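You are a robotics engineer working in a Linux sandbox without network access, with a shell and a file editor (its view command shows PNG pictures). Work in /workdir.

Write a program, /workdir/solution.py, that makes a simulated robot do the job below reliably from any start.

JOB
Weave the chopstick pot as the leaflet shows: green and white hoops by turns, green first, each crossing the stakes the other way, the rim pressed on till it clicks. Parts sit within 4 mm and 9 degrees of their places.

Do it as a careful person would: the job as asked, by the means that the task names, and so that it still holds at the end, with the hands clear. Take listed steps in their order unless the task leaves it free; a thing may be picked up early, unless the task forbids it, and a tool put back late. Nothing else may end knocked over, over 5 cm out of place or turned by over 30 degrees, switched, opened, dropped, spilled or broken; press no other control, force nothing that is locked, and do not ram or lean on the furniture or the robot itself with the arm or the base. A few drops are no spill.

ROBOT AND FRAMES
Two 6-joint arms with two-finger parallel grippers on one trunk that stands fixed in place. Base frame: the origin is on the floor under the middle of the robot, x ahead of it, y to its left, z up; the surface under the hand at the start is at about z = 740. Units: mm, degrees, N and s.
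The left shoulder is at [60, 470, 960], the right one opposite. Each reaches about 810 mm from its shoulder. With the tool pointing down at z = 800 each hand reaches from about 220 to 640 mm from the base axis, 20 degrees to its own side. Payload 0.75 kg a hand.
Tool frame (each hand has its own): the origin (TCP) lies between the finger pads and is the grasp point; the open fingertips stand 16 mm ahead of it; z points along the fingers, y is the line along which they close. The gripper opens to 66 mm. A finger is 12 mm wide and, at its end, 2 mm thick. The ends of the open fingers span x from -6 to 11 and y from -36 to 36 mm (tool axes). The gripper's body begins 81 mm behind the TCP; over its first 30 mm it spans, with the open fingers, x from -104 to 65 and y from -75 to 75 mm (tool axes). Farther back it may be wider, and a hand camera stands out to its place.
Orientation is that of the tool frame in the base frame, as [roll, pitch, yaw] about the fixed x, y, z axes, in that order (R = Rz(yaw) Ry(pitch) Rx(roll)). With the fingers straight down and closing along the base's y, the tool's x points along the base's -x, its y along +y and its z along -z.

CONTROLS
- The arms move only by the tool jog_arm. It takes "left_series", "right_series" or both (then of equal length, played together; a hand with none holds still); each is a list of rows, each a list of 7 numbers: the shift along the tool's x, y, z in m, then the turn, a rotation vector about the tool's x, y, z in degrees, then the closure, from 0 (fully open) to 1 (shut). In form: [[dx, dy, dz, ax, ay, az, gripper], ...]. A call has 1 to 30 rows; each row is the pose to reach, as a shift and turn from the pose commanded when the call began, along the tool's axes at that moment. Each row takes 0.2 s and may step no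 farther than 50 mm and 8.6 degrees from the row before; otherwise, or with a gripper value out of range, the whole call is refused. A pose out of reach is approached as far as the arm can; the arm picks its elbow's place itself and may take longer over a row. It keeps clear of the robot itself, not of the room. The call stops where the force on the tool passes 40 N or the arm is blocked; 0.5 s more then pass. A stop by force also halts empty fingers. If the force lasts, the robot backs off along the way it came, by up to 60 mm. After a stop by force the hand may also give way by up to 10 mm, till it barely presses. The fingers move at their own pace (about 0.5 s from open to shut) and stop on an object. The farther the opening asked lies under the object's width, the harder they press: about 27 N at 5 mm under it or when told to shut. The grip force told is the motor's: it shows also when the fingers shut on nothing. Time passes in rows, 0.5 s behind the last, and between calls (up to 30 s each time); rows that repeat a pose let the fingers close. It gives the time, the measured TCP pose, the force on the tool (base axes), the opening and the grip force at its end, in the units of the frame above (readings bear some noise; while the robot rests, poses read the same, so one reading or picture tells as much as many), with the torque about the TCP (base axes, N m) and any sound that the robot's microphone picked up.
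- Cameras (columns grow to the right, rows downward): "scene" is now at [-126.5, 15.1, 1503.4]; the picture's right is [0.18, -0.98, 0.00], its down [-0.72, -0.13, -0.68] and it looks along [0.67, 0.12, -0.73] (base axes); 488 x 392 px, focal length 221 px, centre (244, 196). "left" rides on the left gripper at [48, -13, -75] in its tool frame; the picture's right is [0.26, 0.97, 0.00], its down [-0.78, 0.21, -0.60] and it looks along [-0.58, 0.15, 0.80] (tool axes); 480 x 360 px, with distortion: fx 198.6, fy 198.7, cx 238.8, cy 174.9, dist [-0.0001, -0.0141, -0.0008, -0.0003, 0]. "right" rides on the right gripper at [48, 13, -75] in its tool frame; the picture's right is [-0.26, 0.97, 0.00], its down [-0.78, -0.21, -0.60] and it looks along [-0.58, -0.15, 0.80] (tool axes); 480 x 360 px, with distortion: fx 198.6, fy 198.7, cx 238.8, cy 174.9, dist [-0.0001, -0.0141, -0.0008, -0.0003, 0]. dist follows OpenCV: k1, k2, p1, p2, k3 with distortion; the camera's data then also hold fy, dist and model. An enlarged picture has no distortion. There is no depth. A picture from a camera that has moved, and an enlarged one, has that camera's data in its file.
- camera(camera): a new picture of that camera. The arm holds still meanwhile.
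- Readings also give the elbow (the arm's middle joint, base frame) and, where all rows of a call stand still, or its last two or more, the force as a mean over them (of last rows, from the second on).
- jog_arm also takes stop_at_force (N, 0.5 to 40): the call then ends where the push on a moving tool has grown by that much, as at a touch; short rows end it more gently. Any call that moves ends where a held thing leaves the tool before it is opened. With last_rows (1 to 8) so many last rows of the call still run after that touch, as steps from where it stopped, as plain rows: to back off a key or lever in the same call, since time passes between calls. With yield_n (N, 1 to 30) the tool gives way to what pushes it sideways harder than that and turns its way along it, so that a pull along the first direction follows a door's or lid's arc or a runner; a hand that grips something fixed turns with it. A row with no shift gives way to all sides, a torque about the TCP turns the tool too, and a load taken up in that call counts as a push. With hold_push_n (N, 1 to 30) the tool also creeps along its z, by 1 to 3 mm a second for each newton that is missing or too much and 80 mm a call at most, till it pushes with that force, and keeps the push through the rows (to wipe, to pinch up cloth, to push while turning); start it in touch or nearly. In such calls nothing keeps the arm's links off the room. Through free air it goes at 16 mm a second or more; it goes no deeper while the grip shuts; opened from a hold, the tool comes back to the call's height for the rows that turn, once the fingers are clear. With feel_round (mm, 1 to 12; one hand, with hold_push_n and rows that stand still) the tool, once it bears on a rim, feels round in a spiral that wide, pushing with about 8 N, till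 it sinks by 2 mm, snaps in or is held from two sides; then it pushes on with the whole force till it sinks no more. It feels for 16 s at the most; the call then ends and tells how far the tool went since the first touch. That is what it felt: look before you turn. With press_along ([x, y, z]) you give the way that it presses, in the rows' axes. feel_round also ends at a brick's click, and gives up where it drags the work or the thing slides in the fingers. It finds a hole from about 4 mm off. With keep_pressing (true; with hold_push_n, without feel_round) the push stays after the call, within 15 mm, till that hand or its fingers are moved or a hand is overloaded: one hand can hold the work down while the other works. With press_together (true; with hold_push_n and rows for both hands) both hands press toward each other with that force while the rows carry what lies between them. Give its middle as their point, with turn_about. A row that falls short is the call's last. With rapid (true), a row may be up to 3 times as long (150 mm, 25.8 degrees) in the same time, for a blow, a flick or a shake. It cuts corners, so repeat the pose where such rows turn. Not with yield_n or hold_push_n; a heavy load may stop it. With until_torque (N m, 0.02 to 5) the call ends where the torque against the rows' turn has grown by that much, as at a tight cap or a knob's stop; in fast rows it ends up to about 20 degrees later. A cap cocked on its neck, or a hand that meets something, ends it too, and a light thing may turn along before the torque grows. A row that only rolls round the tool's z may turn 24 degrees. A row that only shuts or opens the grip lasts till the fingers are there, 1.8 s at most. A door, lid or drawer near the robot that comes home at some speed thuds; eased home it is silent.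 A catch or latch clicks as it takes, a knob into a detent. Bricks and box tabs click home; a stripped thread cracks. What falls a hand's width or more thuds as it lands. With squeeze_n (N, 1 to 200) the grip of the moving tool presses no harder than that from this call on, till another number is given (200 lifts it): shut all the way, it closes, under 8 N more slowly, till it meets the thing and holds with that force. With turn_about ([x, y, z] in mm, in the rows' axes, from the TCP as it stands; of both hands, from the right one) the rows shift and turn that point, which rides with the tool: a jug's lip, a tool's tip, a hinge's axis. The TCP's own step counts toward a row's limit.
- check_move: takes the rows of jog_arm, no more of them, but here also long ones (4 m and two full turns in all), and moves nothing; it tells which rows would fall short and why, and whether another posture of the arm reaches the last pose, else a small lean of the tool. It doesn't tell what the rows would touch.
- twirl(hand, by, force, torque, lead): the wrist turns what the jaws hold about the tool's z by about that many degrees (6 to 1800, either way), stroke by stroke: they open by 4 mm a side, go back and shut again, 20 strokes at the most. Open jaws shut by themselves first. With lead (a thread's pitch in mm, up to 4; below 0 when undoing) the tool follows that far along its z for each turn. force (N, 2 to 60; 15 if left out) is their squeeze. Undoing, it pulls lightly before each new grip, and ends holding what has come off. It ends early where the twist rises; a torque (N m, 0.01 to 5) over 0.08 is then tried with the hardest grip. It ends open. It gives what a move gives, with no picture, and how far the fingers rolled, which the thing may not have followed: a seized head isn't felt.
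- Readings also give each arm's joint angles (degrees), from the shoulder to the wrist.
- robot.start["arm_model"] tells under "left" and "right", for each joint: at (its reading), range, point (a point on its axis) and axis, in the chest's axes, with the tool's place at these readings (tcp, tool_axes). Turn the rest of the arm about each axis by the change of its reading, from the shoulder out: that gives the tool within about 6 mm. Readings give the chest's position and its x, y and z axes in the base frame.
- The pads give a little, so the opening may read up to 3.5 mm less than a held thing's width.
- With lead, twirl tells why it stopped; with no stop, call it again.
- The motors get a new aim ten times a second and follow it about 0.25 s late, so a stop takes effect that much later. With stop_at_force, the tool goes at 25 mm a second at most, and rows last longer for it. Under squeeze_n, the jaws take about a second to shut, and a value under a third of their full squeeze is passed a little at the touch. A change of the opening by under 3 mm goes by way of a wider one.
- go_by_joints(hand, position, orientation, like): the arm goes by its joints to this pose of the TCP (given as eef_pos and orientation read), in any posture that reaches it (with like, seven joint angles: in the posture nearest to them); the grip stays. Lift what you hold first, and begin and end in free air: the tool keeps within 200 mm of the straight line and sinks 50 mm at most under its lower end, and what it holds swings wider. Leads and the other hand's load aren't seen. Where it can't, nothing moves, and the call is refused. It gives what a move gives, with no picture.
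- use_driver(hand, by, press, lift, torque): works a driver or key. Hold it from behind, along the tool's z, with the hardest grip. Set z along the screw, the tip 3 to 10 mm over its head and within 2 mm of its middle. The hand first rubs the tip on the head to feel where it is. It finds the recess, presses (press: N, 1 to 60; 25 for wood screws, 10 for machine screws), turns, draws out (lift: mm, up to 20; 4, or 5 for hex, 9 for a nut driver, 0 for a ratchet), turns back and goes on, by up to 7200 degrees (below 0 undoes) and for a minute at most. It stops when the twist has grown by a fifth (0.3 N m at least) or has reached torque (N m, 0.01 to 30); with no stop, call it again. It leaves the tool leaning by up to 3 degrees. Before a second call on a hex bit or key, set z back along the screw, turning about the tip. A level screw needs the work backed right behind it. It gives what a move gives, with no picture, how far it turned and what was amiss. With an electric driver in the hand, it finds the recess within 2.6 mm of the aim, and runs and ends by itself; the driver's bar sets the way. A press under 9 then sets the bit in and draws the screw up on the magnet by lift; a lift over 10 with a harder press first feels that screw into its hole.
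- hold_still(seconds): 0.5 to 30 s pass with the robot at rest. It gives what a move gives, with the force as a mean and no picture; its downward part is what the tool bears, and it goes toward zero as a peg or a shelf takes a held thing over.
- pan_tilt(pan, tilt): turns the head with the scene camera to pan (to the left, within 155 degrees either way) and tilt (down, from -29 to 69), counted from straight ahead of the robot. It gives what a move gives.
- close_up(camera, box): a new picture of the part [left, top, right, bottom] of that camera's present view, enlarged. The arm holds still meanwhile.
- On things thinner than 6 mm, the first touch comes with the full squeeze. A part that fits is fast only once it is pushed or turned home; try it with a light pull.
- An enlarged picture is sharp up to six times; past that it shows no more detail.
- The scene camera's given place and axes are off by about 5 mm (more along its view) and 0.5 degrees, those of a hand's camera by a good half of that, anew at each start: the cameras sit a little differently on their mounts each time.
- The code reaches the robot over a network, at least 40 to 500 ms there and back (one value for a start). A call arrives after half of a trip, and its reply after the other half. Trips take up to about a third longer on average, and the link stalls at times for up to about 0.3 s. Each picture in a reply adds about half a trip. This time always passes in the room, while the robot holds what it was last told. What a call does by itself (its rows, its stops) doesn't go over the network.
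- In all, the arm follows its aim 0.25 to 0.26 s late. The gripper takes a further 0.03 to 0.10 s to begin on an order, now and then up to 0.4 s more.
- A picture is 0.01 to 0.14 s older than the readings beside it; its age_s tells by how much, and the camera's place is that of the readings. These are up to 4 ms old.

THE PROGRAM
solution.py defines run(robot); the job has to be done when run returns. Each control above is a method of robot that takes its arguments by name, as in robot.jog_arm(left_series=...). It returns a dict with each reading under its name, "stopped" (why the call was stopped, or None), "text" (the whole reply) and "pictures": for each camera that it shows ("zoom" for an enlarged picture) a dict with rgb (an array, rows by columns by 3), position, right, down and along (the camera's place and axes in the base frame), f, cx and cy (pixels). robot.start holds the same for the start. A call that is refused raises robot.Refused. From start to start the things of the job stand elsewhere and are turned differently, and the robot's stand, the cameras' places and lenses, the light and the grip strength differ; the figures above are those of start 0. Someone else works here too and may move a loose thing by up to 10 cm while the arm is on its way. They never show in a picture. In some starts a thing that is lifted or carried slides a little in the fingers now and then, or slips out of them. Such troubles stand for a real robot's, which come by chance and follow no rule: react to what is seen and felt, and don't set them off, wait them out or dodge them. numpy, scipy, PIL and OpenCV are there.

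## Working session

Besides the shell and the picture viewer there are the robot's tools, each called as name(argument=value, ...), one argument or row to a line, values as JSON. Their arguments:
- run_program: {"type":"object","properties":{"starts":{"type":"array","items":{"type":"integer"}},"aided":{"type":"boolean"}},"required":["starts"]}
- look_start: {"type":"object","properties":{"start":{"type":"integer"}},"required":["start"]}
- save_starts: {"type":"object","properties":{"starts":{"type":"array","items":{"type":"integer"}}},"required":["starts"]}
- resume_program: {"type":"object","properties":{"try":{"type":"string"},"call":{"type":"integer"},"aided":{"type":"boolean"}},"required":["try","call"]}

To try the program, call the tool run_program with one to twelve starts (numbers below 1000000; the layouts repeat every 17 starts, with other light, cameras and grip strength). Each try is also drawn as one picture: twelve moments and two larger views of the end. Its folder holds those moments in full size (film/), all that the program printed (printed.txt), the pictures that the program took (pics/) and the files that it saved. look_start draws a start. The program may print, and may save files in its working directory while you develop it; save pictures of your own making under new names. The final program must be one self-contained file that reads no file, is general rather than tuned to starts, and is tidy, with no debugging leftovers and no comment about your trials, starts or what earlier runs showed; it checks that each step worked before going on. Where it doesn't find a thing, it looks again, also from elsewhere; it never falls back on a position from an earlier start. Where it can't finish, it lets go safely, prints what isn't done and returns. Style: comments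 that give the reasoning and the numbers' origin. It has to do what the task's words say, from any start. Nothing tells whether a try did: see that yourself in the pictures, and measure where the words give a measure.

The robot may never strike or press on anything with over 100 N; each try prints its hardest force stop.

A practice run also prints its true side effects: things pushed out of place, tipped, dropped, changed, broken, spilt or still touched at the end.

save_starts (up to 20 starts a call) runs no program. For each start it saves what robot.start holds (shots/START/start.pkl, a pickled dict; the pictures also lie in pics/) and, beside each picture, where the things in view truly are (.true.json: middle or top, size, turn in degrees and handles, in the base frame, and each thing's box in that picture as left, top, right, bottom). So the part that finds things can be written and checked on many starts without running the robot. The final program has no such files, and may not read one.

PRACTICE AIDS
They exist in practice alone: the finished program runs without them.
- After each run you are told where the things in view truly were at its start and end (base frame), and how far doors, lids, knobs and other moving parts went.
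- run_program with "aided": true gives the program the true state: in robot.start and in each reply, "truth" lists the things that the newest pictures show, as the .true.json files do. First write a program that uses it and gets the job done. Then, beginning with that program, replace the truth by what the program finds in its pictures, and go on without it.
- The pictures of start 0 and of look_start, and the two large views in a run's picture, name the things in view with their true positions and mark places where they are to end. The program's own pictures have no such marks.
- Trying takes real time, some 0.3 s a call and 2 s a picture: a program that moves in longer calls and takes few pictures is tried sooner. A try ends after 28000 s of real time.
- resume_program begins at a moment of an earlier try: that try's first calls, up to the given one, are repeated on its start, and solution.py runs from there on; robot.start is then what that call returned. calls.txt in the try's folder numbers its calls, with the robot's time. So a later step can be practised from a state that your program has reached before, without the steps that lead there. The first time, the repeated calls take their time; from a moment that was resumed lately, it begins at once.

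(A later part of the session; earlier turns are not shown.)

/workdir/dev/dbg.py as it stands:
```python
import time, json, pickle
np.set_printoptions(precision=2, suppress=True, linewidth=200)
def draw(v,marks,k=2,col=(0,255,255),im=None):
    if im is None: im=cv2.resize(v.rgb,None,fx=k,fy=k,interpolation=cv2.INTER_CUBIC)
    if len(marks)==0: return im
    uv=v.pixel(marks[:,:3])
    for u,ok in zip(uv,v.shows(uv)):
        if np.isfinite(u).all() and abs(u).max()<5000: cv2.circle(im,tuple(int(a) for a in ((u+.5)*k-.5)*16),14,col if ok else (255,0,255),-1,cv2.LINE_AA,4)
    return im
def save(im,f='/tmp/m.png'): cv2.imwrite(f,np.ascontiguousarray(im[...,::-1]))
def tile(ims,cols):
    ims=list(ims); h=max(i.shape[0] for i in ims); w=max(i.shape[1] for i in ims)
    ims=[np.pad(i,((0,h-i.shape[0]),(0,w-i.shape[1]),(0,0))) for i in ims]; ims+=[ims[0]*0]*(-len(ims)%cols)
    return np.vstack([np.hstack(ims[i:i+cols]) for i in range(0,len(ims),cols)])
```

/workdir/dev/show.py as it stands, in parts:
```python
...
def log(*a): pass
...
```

```bash
cd /workdir; grep -h "rise\|mount\|studied" runs/020_start*/log.txt | cut -c1-130; grep -h '!!' runs/020_*/log.txt | cut -c1-260 | head -20; echo; grep -v "see \|--- step" runs/020_start8/log.txt | sed -n 8,52p | cut -c1-120
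```

```text
   1     1 rise left [ 0.    0.2   0.83  0.   -0.22  0.01]
   2     2 rise right [-0.04  0.46  1.03 -0.05 -0.38 -0.05]
   6    11 mount right [-4.48  1.01  4.37  0.   -0.    0.01] 1.0
  15    45 studied right [  -0.14    0.01    0.9     2.12   -1.17   -0.69  264.4  -115.99   83.03] [1.5  0.84 0.86 0.17 0.26 0.45 
  19    57 mount left [-0.12 -1.43 -2.48  0.01  0.   -0.07] 1.0
  29    92 studied left [ -0.11   0.66  -0.84   5.59  -2.55   0.56 477.48 108.37  26.83] [ 1.49  0.39  0.58  0.16  0.27  0.53  9.5
   1     1 rise left [-0.03  0.11  0.79 -0.05 -0.34 -0.03]
   2     2 rise right [-0.02  0.25  0.61  0.   -0.06 -0.03]
   6    11 mount right [-0.62  0.07 -1.34  0.    0.   -0.  ] 0.97
  15    42 studied right [  0.39   1.21  -0.62  -1.61  -2.4    1.39 301.35 -39.11   5.7 ] [ 1.48  0.74  0.93  0.16  0.28  0.44 11.
  19    53 mount left [-1.32 -1.17  3.33 -0.    0.    0.  ] 1.0
  28    85 studied left [ -1.19   1.29  -1.63  -1.95   1.26   0.08 460.07 192.2    2.29] [1.36 0.46 0.6  0.15 0.23 0.45 6.8  9.86 
   1     1 rise left [ 0.01  1.35  0.82  0.07 -0.31 -0.04]
   2     2 rise right [ 0.05  0.83  0.96  0.06 -0.51  0.03]
   6     9 mount right [-3.15  0.81  6.23 -0.01 -0.    0.03] 0.99
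  15    41 studied right [   1.12   -1.85    1.71    2.87    2.16    2.57  315.96 -286.6    53.47] [1.4  0.5  0.4  0.2  0.23 0.54 
  19    52 mount left [-3.14  0.94 -0.36 -0.02 -0.    0.1 ] 0.96
  28    82 studied left [  0.09   0.47  -0.63   1.63  -0.99  -1.22 591.01 126.05  22.85] [ 1.5   0.24  0.4   0.16  0.24  0.5   9.2
   1     1 rise left [ 0.06  0.04  0.84 -0.09 -0.3  -0.03]
   2     2 rise right [-0.01  1.01  0.88  0.12 -0.47 -0.03]
   6     9 mount right [ 3.03 -0.77 -2.89  0.   -0.   -0.01] 1.0
  15    39 studied right [  -0.03    1.17   -0.73    0.94    1.5    -1.85  437.69 -186.75   81.3 ] [ 1.5   0.63  0.76  0.15  0.25 
  19    49 mount left [ 1.17  0.12  2.49 -0.    0.    0.02] 1.0
  28    80 studied left [ -0.46   0.78  -1.03  -3.55   1.17   6.54 395.47 152.47  15.36] [1.25 0.47 0.58 0.15 0.24 0.45 6.78 7.97 
 467  1057   !! left None ['heard: thud'] {'heard': 'thud'}
 476  1079   !! left None ['left hand out of reach, approached as far as the arm can: row 6 (row 6: joint 2 at its end (1 is at the shoulder); short by 11.0 mm and 2.0 degrees)'] {}
 481  1091   !! left None ['left hand out of reach, approached as far as the arm can: row 3 (row 3: joint 2 at its end (1 is at the shoulder); short by 6.0 mm and 0.0 degrees)'] {}
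 502  1138   !! left None ['heard: thud'] {'heard': 'thud'}
 535  1215   !! left None ['heard: thud'] {'heard': 'thud'}
 516   927   !! left None ['heard: thud'] {'heard': 'thud'}
 541   976   !! left None ['heard: thud'] {'heard': 'thud'}
 565  1021   !! left None ['heard: thud'] {'heard': 'thud'}

  49   149     top [-3.61 -0.99  0.1   0.07 -1.28 -1.01] 0.99
  51   154       trim [ 0.03 -0.36] 0.01 [-0.09  0.04 -0.04  0.04 -0.02  0.11]
  52   156   at [-0.21 -0.2   0.11 -0.07  0.09 -0.59]
  54   160   lifted 1.7
  54   160 plant 7 0
  60   172     held stake [-0.68  0.52 -0.05 -0.33 -0.1  -0.17] 0.9 1.7
  62   177       trim [ 0.9  -0.28] -2.44 [ 0.02  0.53 -0.43  0.04  0.24  0.19]
  63   179       trim [-0.86 -0.24] -1.31 [-0.01  0.1   0.09 -0.11  0.    0.09]
  64   182       trim [ 0.34 -0.28] 0.17 [ 0.01 -0.02  0.01 -0.01 -0.07 -0.01]
  64   182    end [ 3.04 -0.66  7.17]
  65   183    sunk [ 0.27 -0.28  0.68] [-6.4  5.9  3.7]
  68   183     held stake [-0.15  0.36 -0.01 -0.25 -0.09 -0.1 ] 0.99 1.7
  68   183    blocked [ 2.51 -0.01  0.57]
  71   187     held stake [-0.33  1.08 -0.07 -0.31 -0.12  0.4 ] 0.99 1.7
  73   192       trim [0.2  0.16] 0.56 [-0.01  0.   -0.11  0.07  0.1   0.02]
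  73   192    end [ 2.83 -0.38  7.57]
  74   194    sunk [ 1.2  -0.3   0.68] [-11.    8.9   4.6]
  77   194     held stake [ 0.02 -0.15 -0.01  0.14  0.11  0.04] 0.98 1.7
  77   194    blocked [3.08 0.54 0.57]
  80   198     held stake [-0.16  0.32 -0.03 -0.03 -0.15  0.16] 0.92 1.7
  82   202       trim [-0.47 -0.35] -1.15 [ 0.02  0.05  0.13 -0.12 -0.09 -0.03]
  82   202    end [ 1.9  -1.03  5.85]
  83   204    sunk [ 0.15 -0.5   0.46] [-11.6  10.3   2.8]
  86   204     held stake [ 0.08 -0.07  0.01 -0.21  0.01 -0.14] 0.99 1.7
  86   204    blocked [ 2.59 -0.57  0.68]
  89   208     held stake [-0.08  0.3  -0.02 -0.15 -0.07  0.09] 0.97 1.7
  91   213       trim [ 1.01 -0.34] 0.22 [-0.04  0.08 -0.18  0.13  0.01 -0.05]
  92   215       trim [0.13 0.04] -0.05 [ 0.04  0.08 -0.12 -0.03  0.1   0.05]
  92   215    end [ 2.61 -0.49  6.96]
  93   217    sunk [ 1.05 -0.07  0.76] [-2.7  3.2  7.3]
  96   217     held stake [ 0.14 -0.49  0.01  0.21  0.04 -0.22] 0.98 1.7
  96   217    blocked [3.08 0.5  0.49]
  99   220     held stake [-0.02 -0.12 -0.01  0.2   0.02 -0.06] 0.83 1.7
 101   225       trim [-0.35 -0.36] -0.21 [-0.04 -0.    0.05 -0.03 -0.04 -0.16]
 101   225    end [ 2.34 -1.05  6.79]
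 102   227    sunk [ 1.07 -0.72  0.49] [-7.1  5.8  5.2]
 105   227     held stake [ 0.01  0.11 -0.02 -0.18  0.03  0.09] 0.98 1.7
 105   227    blocked [ 3.07 -0.46  0.44]
 108   231     held stake [-0.08  0.31 -0.03 -0.19 -0.09  0.11] 0.98 1.7
 110   235       trim [-0.77  0.82] 0.28 [ 0.03 -0.11  0.14 -0.02  0.07 -0.1 ]
 111   238       trim [-0.04 -0.04] 1.45 [-0.05 -0.23  0.12  0.08 -0.09  0.11]
 111   238    end [ 3.02 -0.75  8.46]
 112   239    sunk [ 0.39 -0.07  0.46] [-9.   8.2  4.4]
 115   239     held stake [ 0.13 -0.47  0.02  0.15  0.1  -0.27] 0.95 1.7
 115   239    blocked [2.35 0.46 0.47]
```

View /workdir/runs/020_start5/film.png

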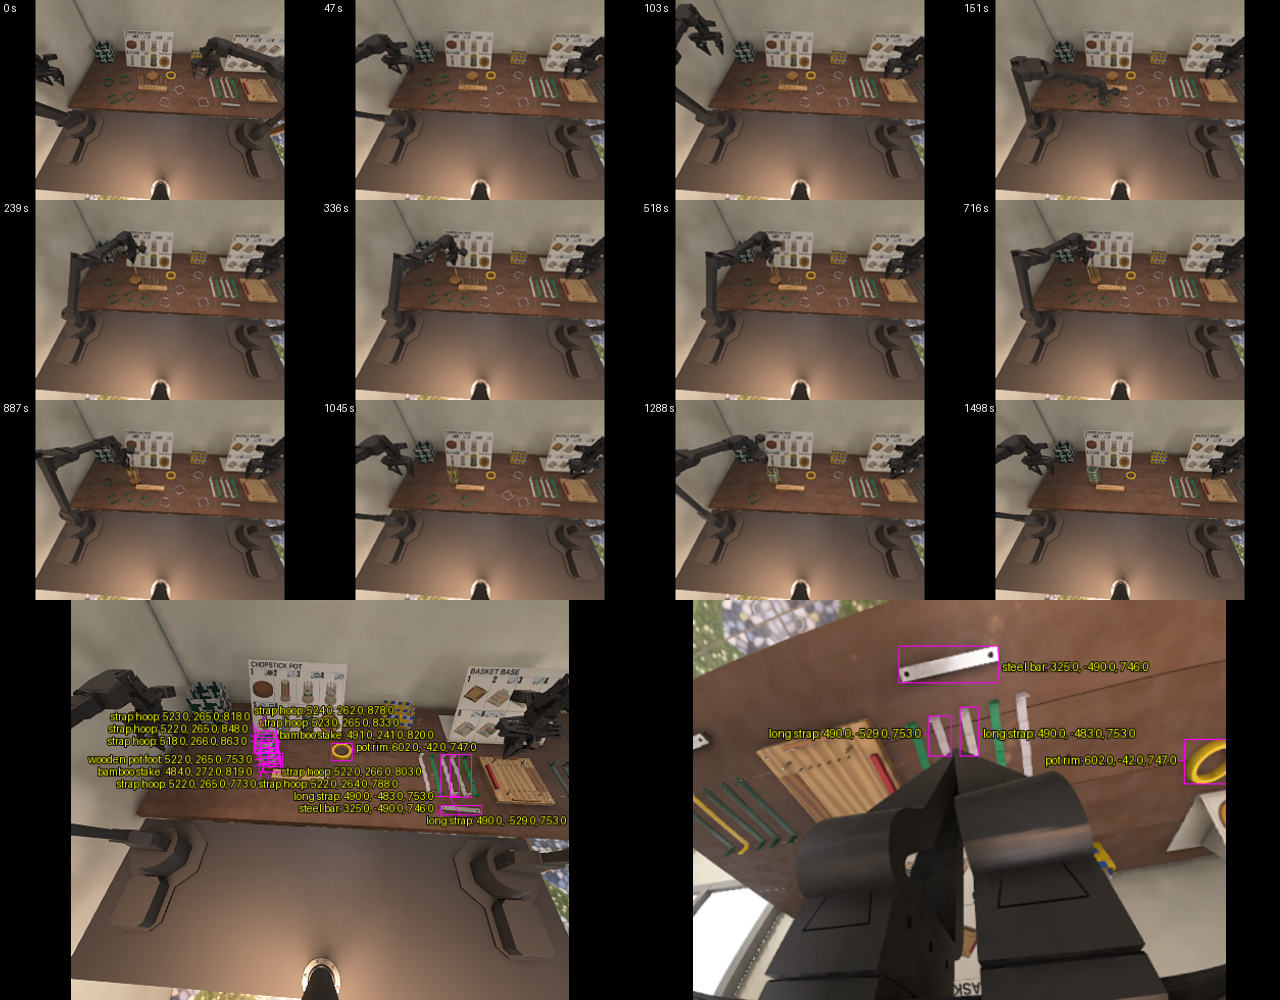

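```bash
cd /workdir && cat > dev/pecks.py <<'EOF'
import re,sys,glob,numpy as np
np.set_printoptions(precision=1,suppress=True,linewidth=200)
def vec(l,i=0): return np.array([float(x) for x in re.findall(r'\[([^\]]*)\]',l)[i].split()])
for f in sorted(glob.glob('/workdir/runs/%s*/log.txt'%sys.argv[1])):
    print(f); row=''
    for l in open(f):
        w=l.split()
        if len(w)<3: continue
        if w[2]=='plant': 
            if row: print(row[:330])
            row='%s k%s t%s:'%(w[0],w[3],w[4])
        if w[2]=='end': e=vec(l)
        if w[2]=='sunk': s=vec(l); row+=' | e%.1f,%.1f,%.1f s%.1f,%.1f,%.1f'%(*e,*s)
        if w[2]=='blocked': row+=' B%.1f,%.1f,%.1f'%tuple(vec(l))
        if w[2]=='pressed': row+=' P%.1f'%vec(l)[2]
    print(row[:330])
EOF
python3 dev/pecks.py 020; python3 dev/show.py 020_start8 "t=='end' and c in (60,68,71,77,80,86)" 3 1.3 0
```

```text
/workdir/runs/020_start14/log.txt
62 k7 t180: | e2.7,0.2,7.4 s0.5,-0.6,-2.2 P-22.7
86 k0 t0: | e2.8,-0.9,8.3 s3.4,-1.5,1.6 B3.9,-1.6,1.6 | e2.0,-0.9,5.6 s2.0,-1.0,1.8 B3.2,-1.6,1.6 | e3.0,-1.1,7.5 s1.7,-0.6,1.9 B2.4,-1.1,1.6 | e1.5,-1.2,6.1 s-0.9,0.5,-5.0 P-20.5
191 k6 t180: | e1.6,1.7,6.2 s1.7,2.1,-0.1 B0.9,1.6,-0.6 | e1.3,1.9,7.5 s0.0,-1.0,-3.0 P-21.1
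287 k1 t0: | e1.2,-3.2,8.7 s-0.6,0.8,-3.0 P-22.6
313 k5 t180: | e-0.6,2.8,7.0 s0.6,-0.4,-1.9 P-22.7
356 k2 t0: | e-1.2,-3.0,8.0 s-0.1,0.3,-3.0 P-22.4
381 k4 t180: | e-3.0,1.5,8.8 s1.9,-0.3,-3.8 P-22.8
407 k3 t180: | e-3.0,-1.1,8.0 s0.6,0.2,-3.4 P-22.6
/workdir/runs/020_start3/log.txt
46 k7 t180: | e2.6,0.0,6.9 s2.6,0.2,0.8 B1.9,-0.3,0.9 | e2.6,0.8,6.5 s0.9,0.7,-0.9 B0.0,-0.1,-1.9 | e2.1,0.2,5.8 s-0.1,0.2,-3.2 P-21.5
108 k0 t0: | e1.2,-0.6,5.2 s1.0,-0.3,0.7 B1.5,-1.1,1.3 | e2.1,-1.5,7.3 s0.3,-1.2,0.8 B1.2,-2.2,1.3 | e2.8,-1.6,8.3 s1.1,-0.9,0.4 B1.5,-1.0,1.3 | e1.5,-1.2,6.1 s0.8,-0.3,0.7 B0.8,-1.3,1.4 | e1.4,-1.0,5.8 s0.4,0.8,-0.2 B0.2,0.5,-0.0 | e1.4,-1.5,6.4 s0.6,-0.8,0.8 B0.8,-1.6,1.3 | e2.7,-1.9,8.1 s3.3,-2.1,0.6 B2.9,-2.8,1.2 | e2.7,-1.8
211 k0 t0: | e1.7,-1.3,6.7 s0.8,-0.4,0.7 B1.4,-0.9,1.2 | e1.4,-0.8,6.1 s0.8,-0.7,1.0 B1.4,-1.0,1.3 | e2.0,-1.7,6.1 s1.3,-0.3,0.9 B2.1,-1.2,1.3 | e1.6,-1.1,6.2 s0.6,-0.8,1.0 B1.5,-1.5,1.1 | e2.7,-1.4,7.4 s1.0,-0.8,0.9 B1.5,0.4,1.3 | e1.4,-1.3,6.6 s1.6,-0.8,0.9 B2.5,-1.4,1.3 | e1.9,-0.8,5.9 s1.1,-0.3,0.9 B1.5,-0.3,1.3
315 k0 t180: | e2.2,-2.1,8.9 s1.0,-0.8,0.2
327 k0 t180: | e1.9,-0.6,5.2 s0.6,0.4,-3.0 P-21.5
358 k6 t180: | e2.1,1.8,6.4 s0.5,0.2,-0.9 B-0.1,-0.1,-1.5 | e1.6,2.0,7.6 s1.3,1.3,0.1 B0.2,-2.1,-1.8 | e1.9,2.2,7.1 s1.0,1.4,0.3 B0.9,0.6,0.5 | e1.9,2.3,8.0 s-0.1,-0.6,-2.9 P-21.4
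442 k1 t0: | e-0.1,-2.2,5.4 s0.0,-1.4,0.5 B0.0,-2.3,0.7 | e0.1,-2.8,7.5 s-0.0,-1.5,0.4 B-0.3,-0.9,0.8 | e0.7,-2.3,6.7 s0.9,0.6,-1.7 P-22.0
519 k5 t180: | e0.2,2.9,6.5 s0.3,1.2,-0.1 B-0.6,4.5,0.5 | e0.1,3.2,6.8 s0.3,1.5,-0.5 B0.3,-0.1,-0.4 | e-0.1,2.0,5.9 s0.1,1.6,0.1 B-0.1,1.3,0.6 | e0.1,3.6,9.0 s0.3,1.3,-0.1 B0.1,1.0,0.6 | e0.3,2.1,6.3 s0.2,-0.7,-3.6 P-22.3
590 k2 t0: | e-1.5,-2.6,6.1 s-0.1,-1.3,0.3 B0.3,-2.7,0.7 | e-1.5,-2.3,6.8 s-0.2,-0.2,-2.4 P-22.2
633 k4 t180: | e-2.5,2.1,8.3 s-1.4,1.1,-0.7 B-1.4,0.6,0.1 | e-1.5,1.6,6.6 s-0.7,0.9,0.6 B-1.2,0.9,1.2 | e-2.6,2.7,8.0 s-2.0,2.0,1.0 B-2.5,2.1,1.2 | e-2.1,1.7,7.0 s-0.5,-0.1,-0.1
/workdir/runs/020_start5/log.txt
74 k0 t0: | e1.6,-0.6,5.8 s2.4,0.4,2.3 B2.2,-0.2,2.5 | e1.7,-0.1,6.6 s1.4,-0.1,2.7 B1.1,0.5,2.4 | e2.2,-0.4,7.2 s2.9,0.3,2.3 B2.4,-0.0,2.5 | e2.2,-0.7,7.6 s0.9,-0.4,2.7 B0.8,-1.3,2.5 | e2.0,0.2,5.8 s1.9,0.1,2.3 B2.1,-0.1,2.6 | e2.4,0.0,6.6 s1.8,0.8,2.2 B1.9,0.1,2.5 | e2.2,-1.0,6.2 s2.0,-0.1,2.3 B2.6,-0.2,2.7 | e2.5,-0.5,6.5 s-1.
182 k7 t180: | e2.0,0.7,6.3 s2.2,0.3,1.7 B2.2,-0.1,1.5 | e1.4,1.1,5.7 s1.9,0.9,1.4 B2.1,0.5,1.6 | e1.8,1.7,6.8 s-0.5,0.2,-3.2 P-20.6
241 k1 t0: | e1.5,-1.7,6.5 s1.0,-0.3,0.2 B-0.0,0.3,-0.1 | e1.6,-2.2,8.5 s0.9,-0.8,0.8 B0.8,-0.1,0.7 | e1.6,-2.0,6.1 s1.3,-2.3,1.4 B1.1,-1.0,1.2 | e1.7,-2.7,7.8 s0.6,0.2,-0.1 B-0.1,0.7,-0.4 | e1.6,-1.7,7.5 s1.4,-0.3,1.2 B1.5,0.2,1.3
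338 k1 t0: | e1.5,-1.6,7.6 s-0.1,1.8,-3.8 P-20.7
376 k6 t180: | e0.8,3.2,7.9 s-0.1,-0.1,-1.8 P-22.3
398 k2 t0: | e-0.4,-1.8,5.4 s0.1,2.4,-4.6 P-22.1
422 k5 t180: | e-1.0,2.5,8.2 s0.4,-1.5,-5.1 P-21.9
447 k3 t0: | e-3.0,-2.2,8.5 s0.1,0.5,-4.0 P-22.1
473 k4 t180: | e-1.9,0.2,5.3 s0.2,1.0,-1.9 P-23.2
/workdir/runs/020_start8/log.txt
54 k7 t0: | e3.0,-0.7,7.2 s0.3,-0.3,0.7 B2.5,-0.0,0.6 | e2.8,-0.4,7.6 s1.2,-0.3,0.7 B3.1,0.5,0.6 | e1.9,-1.0,5.8 s0.1,-0.5,0.5 B2.6,-0.6,0.7 | e2.6,-0.5,7.0 s1.1,-0.1,0.8 B3.1,0.5,0.5 | e2.3,-1.1,6.8 s1.1,-0.7,0.5 B3.1,-0.5,0.4 | e3.0,-0.8,8.5 s0.4,-0.1,0.5 B2.4,0.5,0.5 | e2.4,-0.4,6.4 s1.4,-0.6,0.3 B4.0,0.2,0.4 | e2.7,-0.1,6.4 
156 k7 t0: | e2.5,-1.0,6.7 s1.8,-1.0,0.1 B3.0,-0.1,0.3 | e3.0,-1.1,7.4 s1.4,-0.9,0.0 B3.4,-0.0,0.3 | e1.8,-0.3,6.3 s1.8,-0.2,0.4 B3.4,0.9,0.3 | e2.1,-1.1,6.8 s0.4,-0.8,0.2 B2.6,-0.2,0.2 | e1.9,-1.1,6.3 s1.1,-0.6,0.4 B3.8,0.1,0.1 | e2.5,-0.5,7.2 s1.2,0.4,0.1 B3.3,1.1,0.2 | e3.0,-0.3,7.2 s1.5,-0.2,0.3 B3.4,0.8,0.1 | e3.0,-0.9,9.0 
259 k7 t0: | e1.8,-0.7,5.9 s1.1,-0.5,1.2 B2.7,0.1,1.3 | e2.5,-0.4,7.6 s1.0,-0.4,1.6 B2.6,0.6,1.3 | e2.3,-0.1,6.9 s0.4,0.2,1.4 B1.9,0.5,1.3 | e2.6,-1.1,7.2 s0.8,-0.4,1.2 B3.0,-0.6,1.3 | e2.8,-0.1,7.2 s2.4,0.3,1.2 B3.4,1.0,1.1 | e1.9,-0.5,6.6 s-0.1,-0.2,1.1 B1.8,1.4,1.2 | e3.2,-0.5,7.7 s0.8,-0.0,1.3 B3.2,0.2,1.2 | e3.4,-0.8,8.3 s0
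356 k7 t0: | e3.1,-0.7,7.8 s1.2,0.3,1.1 B3.5,0.7,1.1 | e2.8,-1.0,7.0 s1.6,-0.7,1.2 B3.7,-0.2,1.0 | e1.7,-0.2,6.0 s0.7,-0.1,1.1 B3.1,0.4,1.0 | e2.3,-1.1,7.3 s0.5,-0.4,0.9 B2.7,-0.0,1.1 | e2.2,-1.1,6.3 s0.4,-0.6,0.9 B2.6,-0.4,1.0 | e1.9,-0.5,6.8 s0.8,-0.4,0.8 B3.2,0.2,1.0 | e2.0,-0.2,5.7 s0.6,0.3,0.9 B2.0,0.6,1.0 | e1.9,-0.2,6.3 s
6
```

View /tmp/m.png

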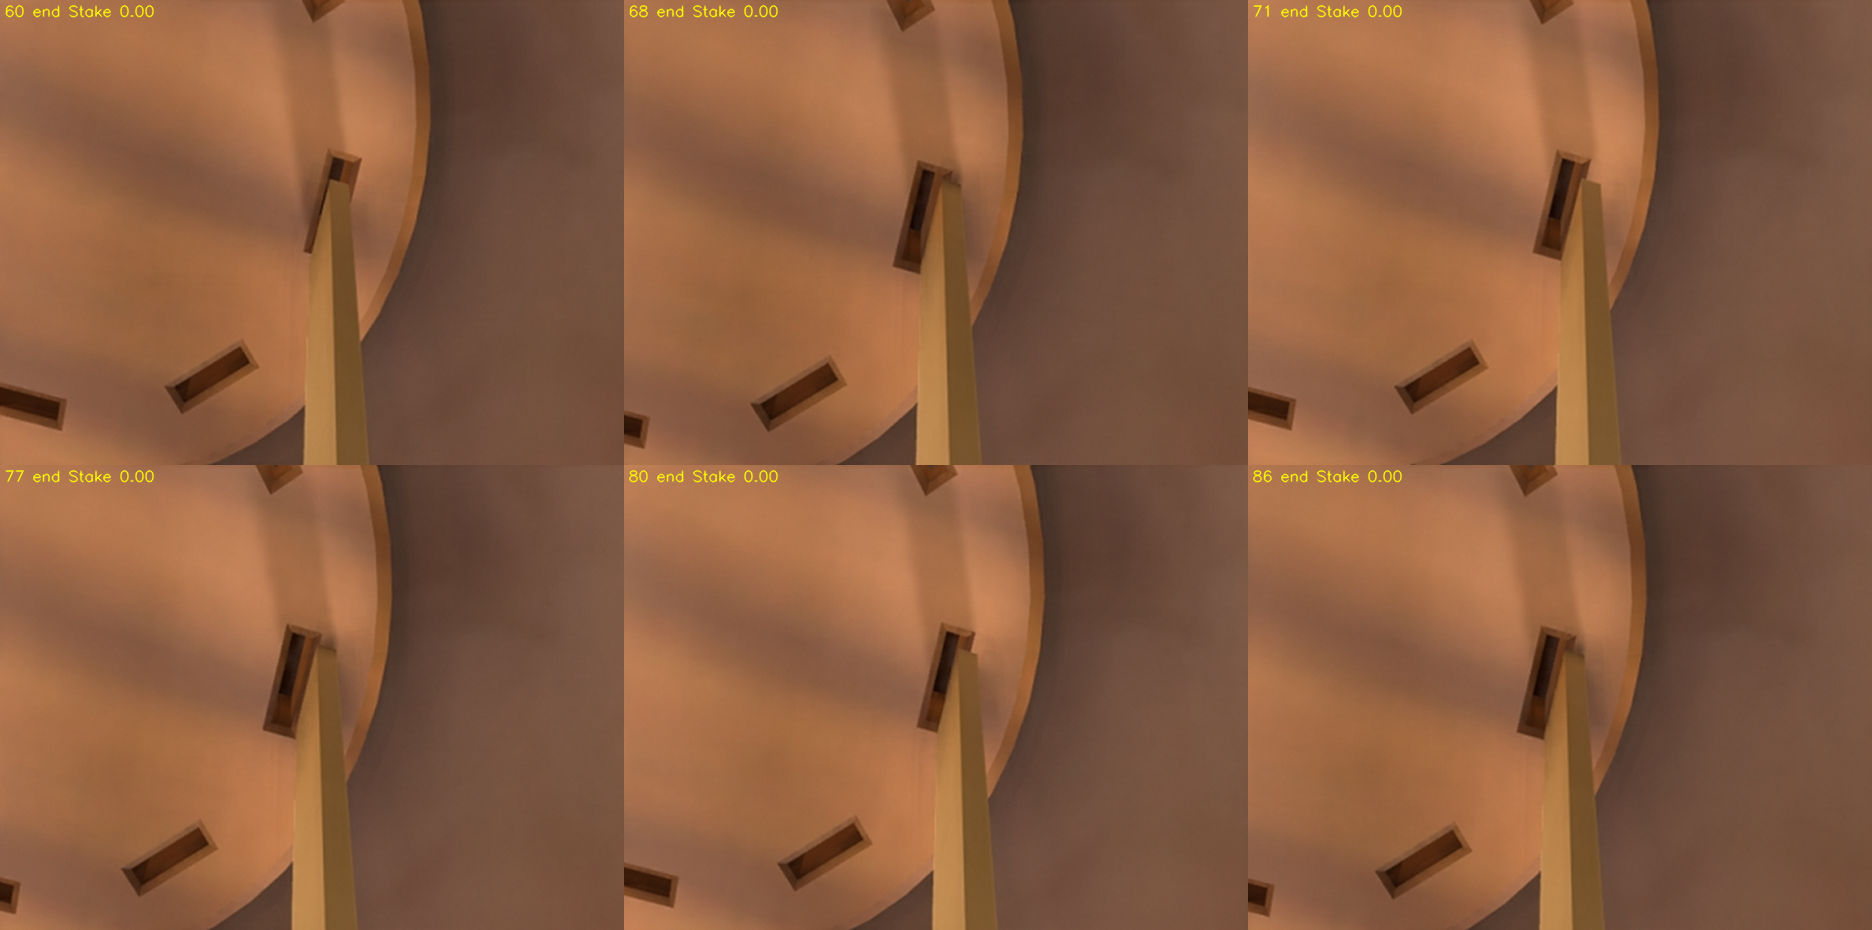

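```bash
cd /workdir && grep -B3 -A1 "TROUBLE" runs/020_start3/log.txt | tail -14 | cut -c1-150; echo; grep -v "trim\|--- step" runs/020_start5/log.txt | awk '$1>497' | cut -c1-140 | sed -n '1,42p'; grep -v "trim\|--- step" runs/020_start5/log.txt | tail -12 | cut -c1-150
```

```text
 315   596       trim [ 0.32 -0.73] -1.1 [ 0.03  0.11  0.02 -0.11 -0.12 -0.01]
 315   596 TROUBLE the stake does not find its slot
 315   596 --- step
--
 324   619    sunk [ 1.03 -0.83  0.21] [-5.   3.1  3.7]
 325   619     see left foot [456.23 193.25 765.89  -0.24   0.11   2.08] moved [ 0.1   0.08  0.1   0.05 -0.03 -0.02] 0.91 [-1.13  0.88 -1.41 -1.85  1.
 327   619     held stake [ 0.38 -0.09  0.02  0.01  0.49 -0.55] 0.47 1.9
 327   619 TROUBLE the stake is not seen in the fingers
 327   619 --- step
--
 694  1284    sunk [-0.49 -0.11 -0.09] [-5.2  4.6  6.9]
 695  1284     see left foot [458.22 191.14 765.78   0.11  -0.3    4.4 ] moved [ 0.17 -0.01 -0.12 -0.04 -0.01  0.04] 0.88 [-1.21  1.02 -1.53 -1.96  1.
 697  1284     held stake [-0.14  0.52 -0.08 -0.24  0.2   1.77] 0.44 1.8
 697  1284 TROUBLE the stake is not seen in the fingers

 498   894     see left green hoop [500.17 505.8  754.7   -0.23   0.86  45.25] moved [-0.51 -0.48  0.76  0.25  1.14 -0.42] 0.9 [ 0.06  0.54 
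 500   896     see left green hoop [502.03 505.19 754.46  -0.03   1.15  45.21] moved [-0.21 -0.5  -0.93  0.5   0.38 -0.03] 0.82 [ 0.05  0.53
 502   901   at [ 0.98  0.93  0.77 -0.    0.27 -0.  ]
 505   904     held green hoop [-0.11  0.83 -1.4  -0.13 -1.76  0.08] 0.86 0.1
 505   904 weave 0 green hoop 0 [-25.78  39.96  64.12  -2.1   79.29  25.68]
 507   910     see left foot [529.55 270.76 766.12   0.11   0.01  -7.98] moved [-0.79  0.31  0.01  0.21  0.11  0.08] 0.79 [ 0.08  0.56 -0.59
 509   913     held green hoop [-0.13 -0.02  0.38 -0.57 -0.16 -0.12] 0.87 0.1
 510   913     see left foot [530.53 270.38 766.14   0.1    0.1   -7.8 ] moved [ 0.26 -0.13 -0.16 -0.01  0.21  0.16] 0.85 [ 0.07  0.57 -0.62
 510   913    offset [-0.15  0.98 11.28 -0.61 -0.37 -0.27]
 512   920    poised [ 0.89 -0.38  7.06 -0.52 -1.12  0.01]
 513   923    down [ -0.77   0.13 -10.51   0.12   0.74  -0.05] [-4.2  2.2  3.1]
 514   923     held green hoop [ 0.07  0.   -0.1   0.14 -0.02  0.02] 0.89 0.1
 515   923     see left foot [529.53 270.8  766.29   0.13  -0.06  -8.24] moved [-0.32  0.15  0.17  0.04 -0.27 -0.42] 0.84 [ 0.08  0.55 -0.6 
 515   923    seen [  0.77   0.18 -11.25   0.24   1.09   0.47]
 516   927   !! left None ['heard: thud'] {'heard': 'thud'}
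 519   932 take white hoop left False lean 0.0 [-57.9   56.03  67.47  -1.52  57.59 -37.31]
 521   938     see left white hoop [331.88  -0.1  755.09   1.26   0.19  28.43] moved [-3.13 -0.77 -0.86  1.93  0.11 -0.21] 0.82 [ 0.04  0.64
 523   940     see left white hoop [331.77  -0.27 754.51   1.14   0.66  28.45] moved [-0.27  0.09 -0.93  0.02  0.46 -0.01] 0.76 [ 0.05  0.62
 528   952   at [-0.03  1.47  2.06  0.07  0.22 -0.15]
 531   955     held white hoop [-0.55  0.49 -0.52  0.4  -0.49  0.1 ] 0.76 0.3
 531   955 weave 1 white hoop 45 [-19.28  39.99  64.06  -2.2   77.57  -6.45]
 533   962     see left foot [529.45 270.55 766.09   0.18   0.03  -8.08] moved [-0.33  0.09 -0.29  0.09  0.13  0.16] 0.89 [ 0.08  0.55 -0.61
 535   965     held white hoop [ 0.02  0.07  0.13  0.04 -0.25  0.08] 0.74 0.3
 536   965     see left foot [529.9  270.27 766.02   0.2    0.04  -8.32] moved [ 0.13 -0.08 -0.61  0.05  0.08 -0.22] 0.89 [ 0.08  0.51 -0.64
 536   965    offset [-0.14 -0.58 10.73  0.12 -0.01  0.2 ]
 537   970    poised [-0.27 -1.04  5.39 -0.78 -0.46  0.08]
 538   972    down [-0.51 -0.68 -7.84  0.26  0.32  0.17] [-1.8  0.8  4.5]
 539   972     held white hoop [ 0.02 -0.03 -0.22 -0.18  0.46 -0.06] 0.71 0.3
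 540   972     see left foot [529.88 270.92 766.05   0.13   0.06  -8.09] moved [ 0.13  0.05  0.56 -0.17 -0.04  0.19] 0.83 [ 0.08  0.55 -0.62
 540   972    seen [-0.54 -1.06 -9.17  0.27  0.72 -0.09]
 541   976   !! left None ['heard: thud'] {'heard': 'thud'}
 544   981 take green hoop left False lean 0.0 [-36.33  33.6  112.93  -1.56  34.61   4.32]
 546   986     see left green hoop [363.22 286.23 754.54   0.36   0.26   2.39] moved [-0.85 -1.47  1.25  0.36  0.13 -0.2 ] 0.95 [ 0.06  0.55
 548   988     see left green hoop [364.73 285.05 754.52   0.54   0.51   2.45] moved [-0.01 -0.06 -0.58  0.38  0.46  0.05] 0.88 [ 0.06  0.56
 550   993   at [-0.63  0.08  0.93  0.11 -0.01 -0.26]
 553   997     held green hoop [ 0.23  0.32 -0.49 -0.39 -1.53  0.06] 0.9 0.1
 553   997 weave 2 green hoop 360 [-25.9   39.68  64.64  -1.55  78.86  25.49]
 555  1003     see left foot [529.4  270.86 766.13   0.13  -0.04  -8.05] moved [ 0.32  0.13  0.51  0.05 -0.23  0.08] 0.83 [ 0.08  0.56 -0.57
 557  1006     held green hoop [ 0.22  0.03 -0.49  0.11 -0.51  0.03] 0.88 0.1
 558  1006     see left foot [529.41 271.   766.16   0.11  -0.02  -8.03] moved [ 0.01 -0.02  0.36 -0.06  0.01 -0.  ] 0.87 [ 0.08  0.6  -0.56
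 558  1006    offset [ 1.54 -0.78 12.21  0.11 -0.74 -0.06]
 561  1015    poised [ 0.7   0.26  5.9  -0.43 -0.85 -0.14]
 761  1441    offset [ 0.53  1.95 11.05 -0.76 -0.53  0.35]
 763  1448    poised [ 0.81 -0.96  6.47 -0.68 -0.72  0.15]
 764  1450    down [ 0.72 -1.89  0.41 -0.51 -0.31  0.25] [-12.6   4.    8.8]
 765  1450     held white hoop [ 0.35 -0.17 -0.9   4.01  5.78 -0.05] 0.66 0.1
 766  1450     see left foot [529.98 271.02 766.18   0.12   0.04  -8.47] moved [ 0.19  0.12  1.27  0.11 -0.1  -0.9 ] 0.84 [ 0.08  0.56 -0.62  1.55 -1.
 766  1450    seen [ 1.44 -2.2  -1.8   3.47  5.71  1.11]
 770  1460 take rim right True lean 30.0 [36.71 74.93 34.61 -8.59 37.69  8.45]
 773  1470     see right rim [578.22 -22.05 754.09   0.24  -0.16   0.43] moved [-8.99  8.44 -2.6   0.15  0.   -0.18] 0.89 [ 1.07 -0.39  1.09  2.97  2.
 775  1473     see right rim [577.16 -23.27 754.16   0.04  -0.17  -0.1 ] moved [-1.18 -1.52 -0.68 -0.35 -0.03 -0.38] 0.88 [ 1.07 -0.46  1.11  3.02  2.
 780  1484   at [ 5.41  0.12  1.72  0.19  0.99 -0.19]
 783  1488     held rim [-6.96 -3.97 -6.84 -8.97  8.08  6.87] 0.17 0.0
 783  1488 TROUBLE the rim is not seen in the fingers
```

```bash
cd /workdir && python3 dev/show.py 020_start5 "t in ('woven',)" 4 0.9 0
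```

```text
8
```

View /tmp/m.png

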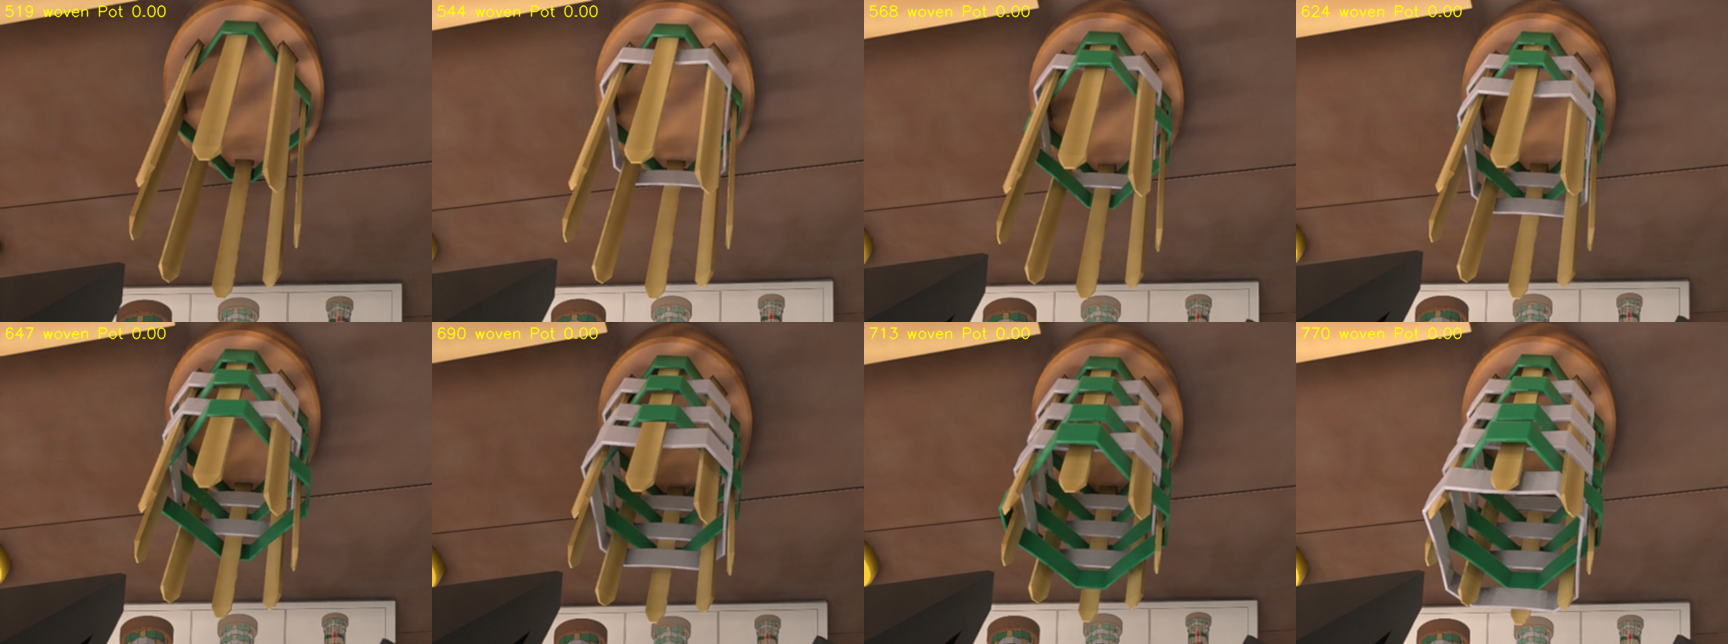

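```bash
cd /workdir && grep "take\|weave\|down\|seen\|TROUBLE\|!!\|lay\|  at " runs/020_start14/log.txt | awk '$1>425' | cut -c1-135; grep "foot" runs/020_start14/log.txt | awk '$1>425{print $1, $(NF-7), $(NF-6)}' | tr '\n' ';' | cut -c1-900; echo; awk '$1>=773 && $1<=783' runs/020_start5/log.txt | grep trim | cut -c1-120; python3 dev/show.py 020_start14 "t in ('woven',) or (k=='Pot' and t in ('see','refind') and c>640)" 4 0.9 1
```

```text
 429   968     held stake [-0.19  0.23 -0.02 -0.38 -0.05  0.1 ] 0.8 1.6
 442   995 take green hoop left False lean 0.0 [-22.52  51.96  75.64  -5.46  55.23   7.24]
 451  1022   at [-0.53  1.29  1.4   0.17  0.22 -0.03]
 454  1026 weave 0 green hoop 0 [-40.07  47.62  51.42  -5.97  83.98  20.09]
 464  1051    down [ -1.57   0.19 -13.48   0.41   1.01   0.09] [-2.3  0.9  3.5]
 466  1051    seen [ -0.96   0.04 -14.03   0.32   1.34  -0.02]
 467  1057   !! left None ['heard: thud'] {'heard': 'thud'}
 470  1064 take white hoop left False lean 8.0 [-67.15  77.96  23.59  -2.89  73.64 -19.73]
 476  1079   !! left None ['left hand out of reach, approached as far as the arm can: row 6 (row 6: joint 2 at its end (1 is at the sho
 481  1091   !! left None ['left hand out of reach, approached as far as the arm can: row 3 (row 3: joint 2 at its end (1 is at the sho
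 481  1091   at [-20.51  -4.27  -6.15   0.63  -2.62  -0.48]
 484  1095 weave 1 white hoop 135 [-40.25  36.08  72.79  -3.38  71.9  -21.96]
 499  1133    down [  0.21   1.23 -10.1    0.42  -0.56  -0.1 ] [-1.   0.3  4.7]
 501  1133    seen [  0.37   1.21 -10.08   0.3   -0.71  -0.43]
 502  1138   !! left None ['heard: thud'] {'heard': 'thud'}
 505  1144 take green hoop left False lean 0.0 [-26.43  26.61 127.24  -5.56  28.88  -9.97]
 514  1167   at [-0.95  0.58 -0.7  -0.16 -0.03 -0.05]
 517  1171 weave 2 green hoop 360 [-39.15  40.45  63.51  -4.31  78.87  25.99]
 532  1210    down [ -0.47   1.14 -11.43   0.34   0.75  -0.08] [-11.2   9.2  -1.7]
 534  1210    seen [ -0.47  -0.74 -14.42   0.49   0.67   0.85]
 535  1215   !! left None ['heard: thud'] {'heard': 'thud'}
 538  1222 take white hoop right True lean 0.0 [ 47.37  51.87  74.26  -1.78  54.16 -11.74]
 549  1252   at [ 0.14 -0.18  0.22 -0.09 -0.31 -0.03]
 552  1256 lay down [405.   -35.   754.3    0.     0.    79.73]
 556  1269   down [ 0.98 -1.32 -0.31  0.25 -0.28  0.  ] [-6.2 -7.5  5.3]
 559  1273 take white hoop left False lean 8.0 [-58.74  69.19  41.17  -4.78  64.48  -7.76]
 573  1312   at [-2.63  0.67 -1.4   0.07 -0.52 -0.1 ]
 576  1316 weave 3 white hoop 135 [-49.16  36.67  70.81  -1.37  68.94 -33.81]
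 593  1360    down [-1.34 -1.6  -6.17 -0.14 -0.21  0.05] [-10.4  11.9   2.9]
 596  1360    seen [-6.21  1.29 -9.64 -5.45 -5.96 10.69]
 600  1373 take green hoop left False lean 0.0 [-13.25  43.88  91.24  -6.15  46.46  15.28]
 607  1390   at [ 4.03 -0.22  1.94 -0.07  0.55 -0.2 ]
 610  1394 weave 4 green hoop 360 [-43.56  35.88  71.2   -7.8   78.19  29.44]
 613  1400 TROUBLE the foot is not where it was
 640  1481 weave 4 green hoop 360 [-44.55  34.99  72.38  -5.21  76.42  38.43]
 644  1492 TROUBLE the foot is not where it was
 671  1572 weave 4 green hoop 450 [-46.24  41.77  60.28  -5.88  81.54 -33.62]
 675  1583 TROUBLE the foot is not where it was
 702  1660 weave 4 green hoop 450 [-46.37  41.57  60.67  -5.83  81.39 -31.34]
 714  1693    down [ 0.28 -0.11 -9.06  0.57  0.08 -0.09] [-5.4  6.8  0.3]
 717  1693    seen [ 0.29  6.48 -6.19  1.03 -2.93 -5.43]
 721  1705 take white hoop right True lean 0.0 [ 34.2   32.84 112.1   -2.18  34.97   5.59]
 728  1723   at [ 0.36  0.09  0.15 -0.01  0.07 -0.08]
 731  1727 lay down [405.   -35.   754.3    0.     0.    93.92]
 735  1740   down [ 0.35  0.69  0.57  0.11  0.26 -0.2 ] [-8.4 -8.9  4.4]
 738  1744 take white hoop left False lean 8.0 [-60.14  72.39  35.23  -2.71  67.64 -23.35]
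 750  1781   at [-9.55  2.81 -7.18  0.26 -1.26 -0.81]
 753  1785 weave 5 white hoop 495 [-42.93  32.6   78.21 -13.62  66.88  28.67]
 756  1793 TROUBLE the foot is not where it was
430 0.89 [-0.14;441 0.05] 0.85;456 0.9 [-0.15;459 -0.03] 0.83;466 0.16] 0.75;486 0.79 [-0.15;489 -0.23] 0.84;496 0.05] 0.82;501 0.51] 0.83;519 -0.73] 0.89;522 0.79 [-0.17;529 0.25] 0.77;534 -0.55] 0.79;578 0.44] 0.71;581 -0.12] 0.7;588 0.04] 0.78;596 0.63 [;613 TROUBLE the;633 0.63 [;644 TROUBLE the;664 -19.69] 0.63;675 TROUBLE the;695 -1.85] 0.64;705 -0.48] 0.64;708 -0.95] 0.64;717 [ 0.01;756 TROUBLE the;

 776  1476       trim [0.31 0.19] -3.02 [-0.02  0.31 -0.1   0.1  -0.02  0.08]
 777  1478       trim [-1.66 -0.64] -9.16 [ 0.03  0.36  0.8   0.07 -0.27  0.03]
 778  1480       trim [ 0.48 -0.57] 2.85 [-0.11 -0.08 -0.4   0.29  0.43 -0.54]
 779  1483       trim [0.14 0.01] -0.49 [ 0.09  0.08 -0.06 -0.48  0.04  0.47]
15
```

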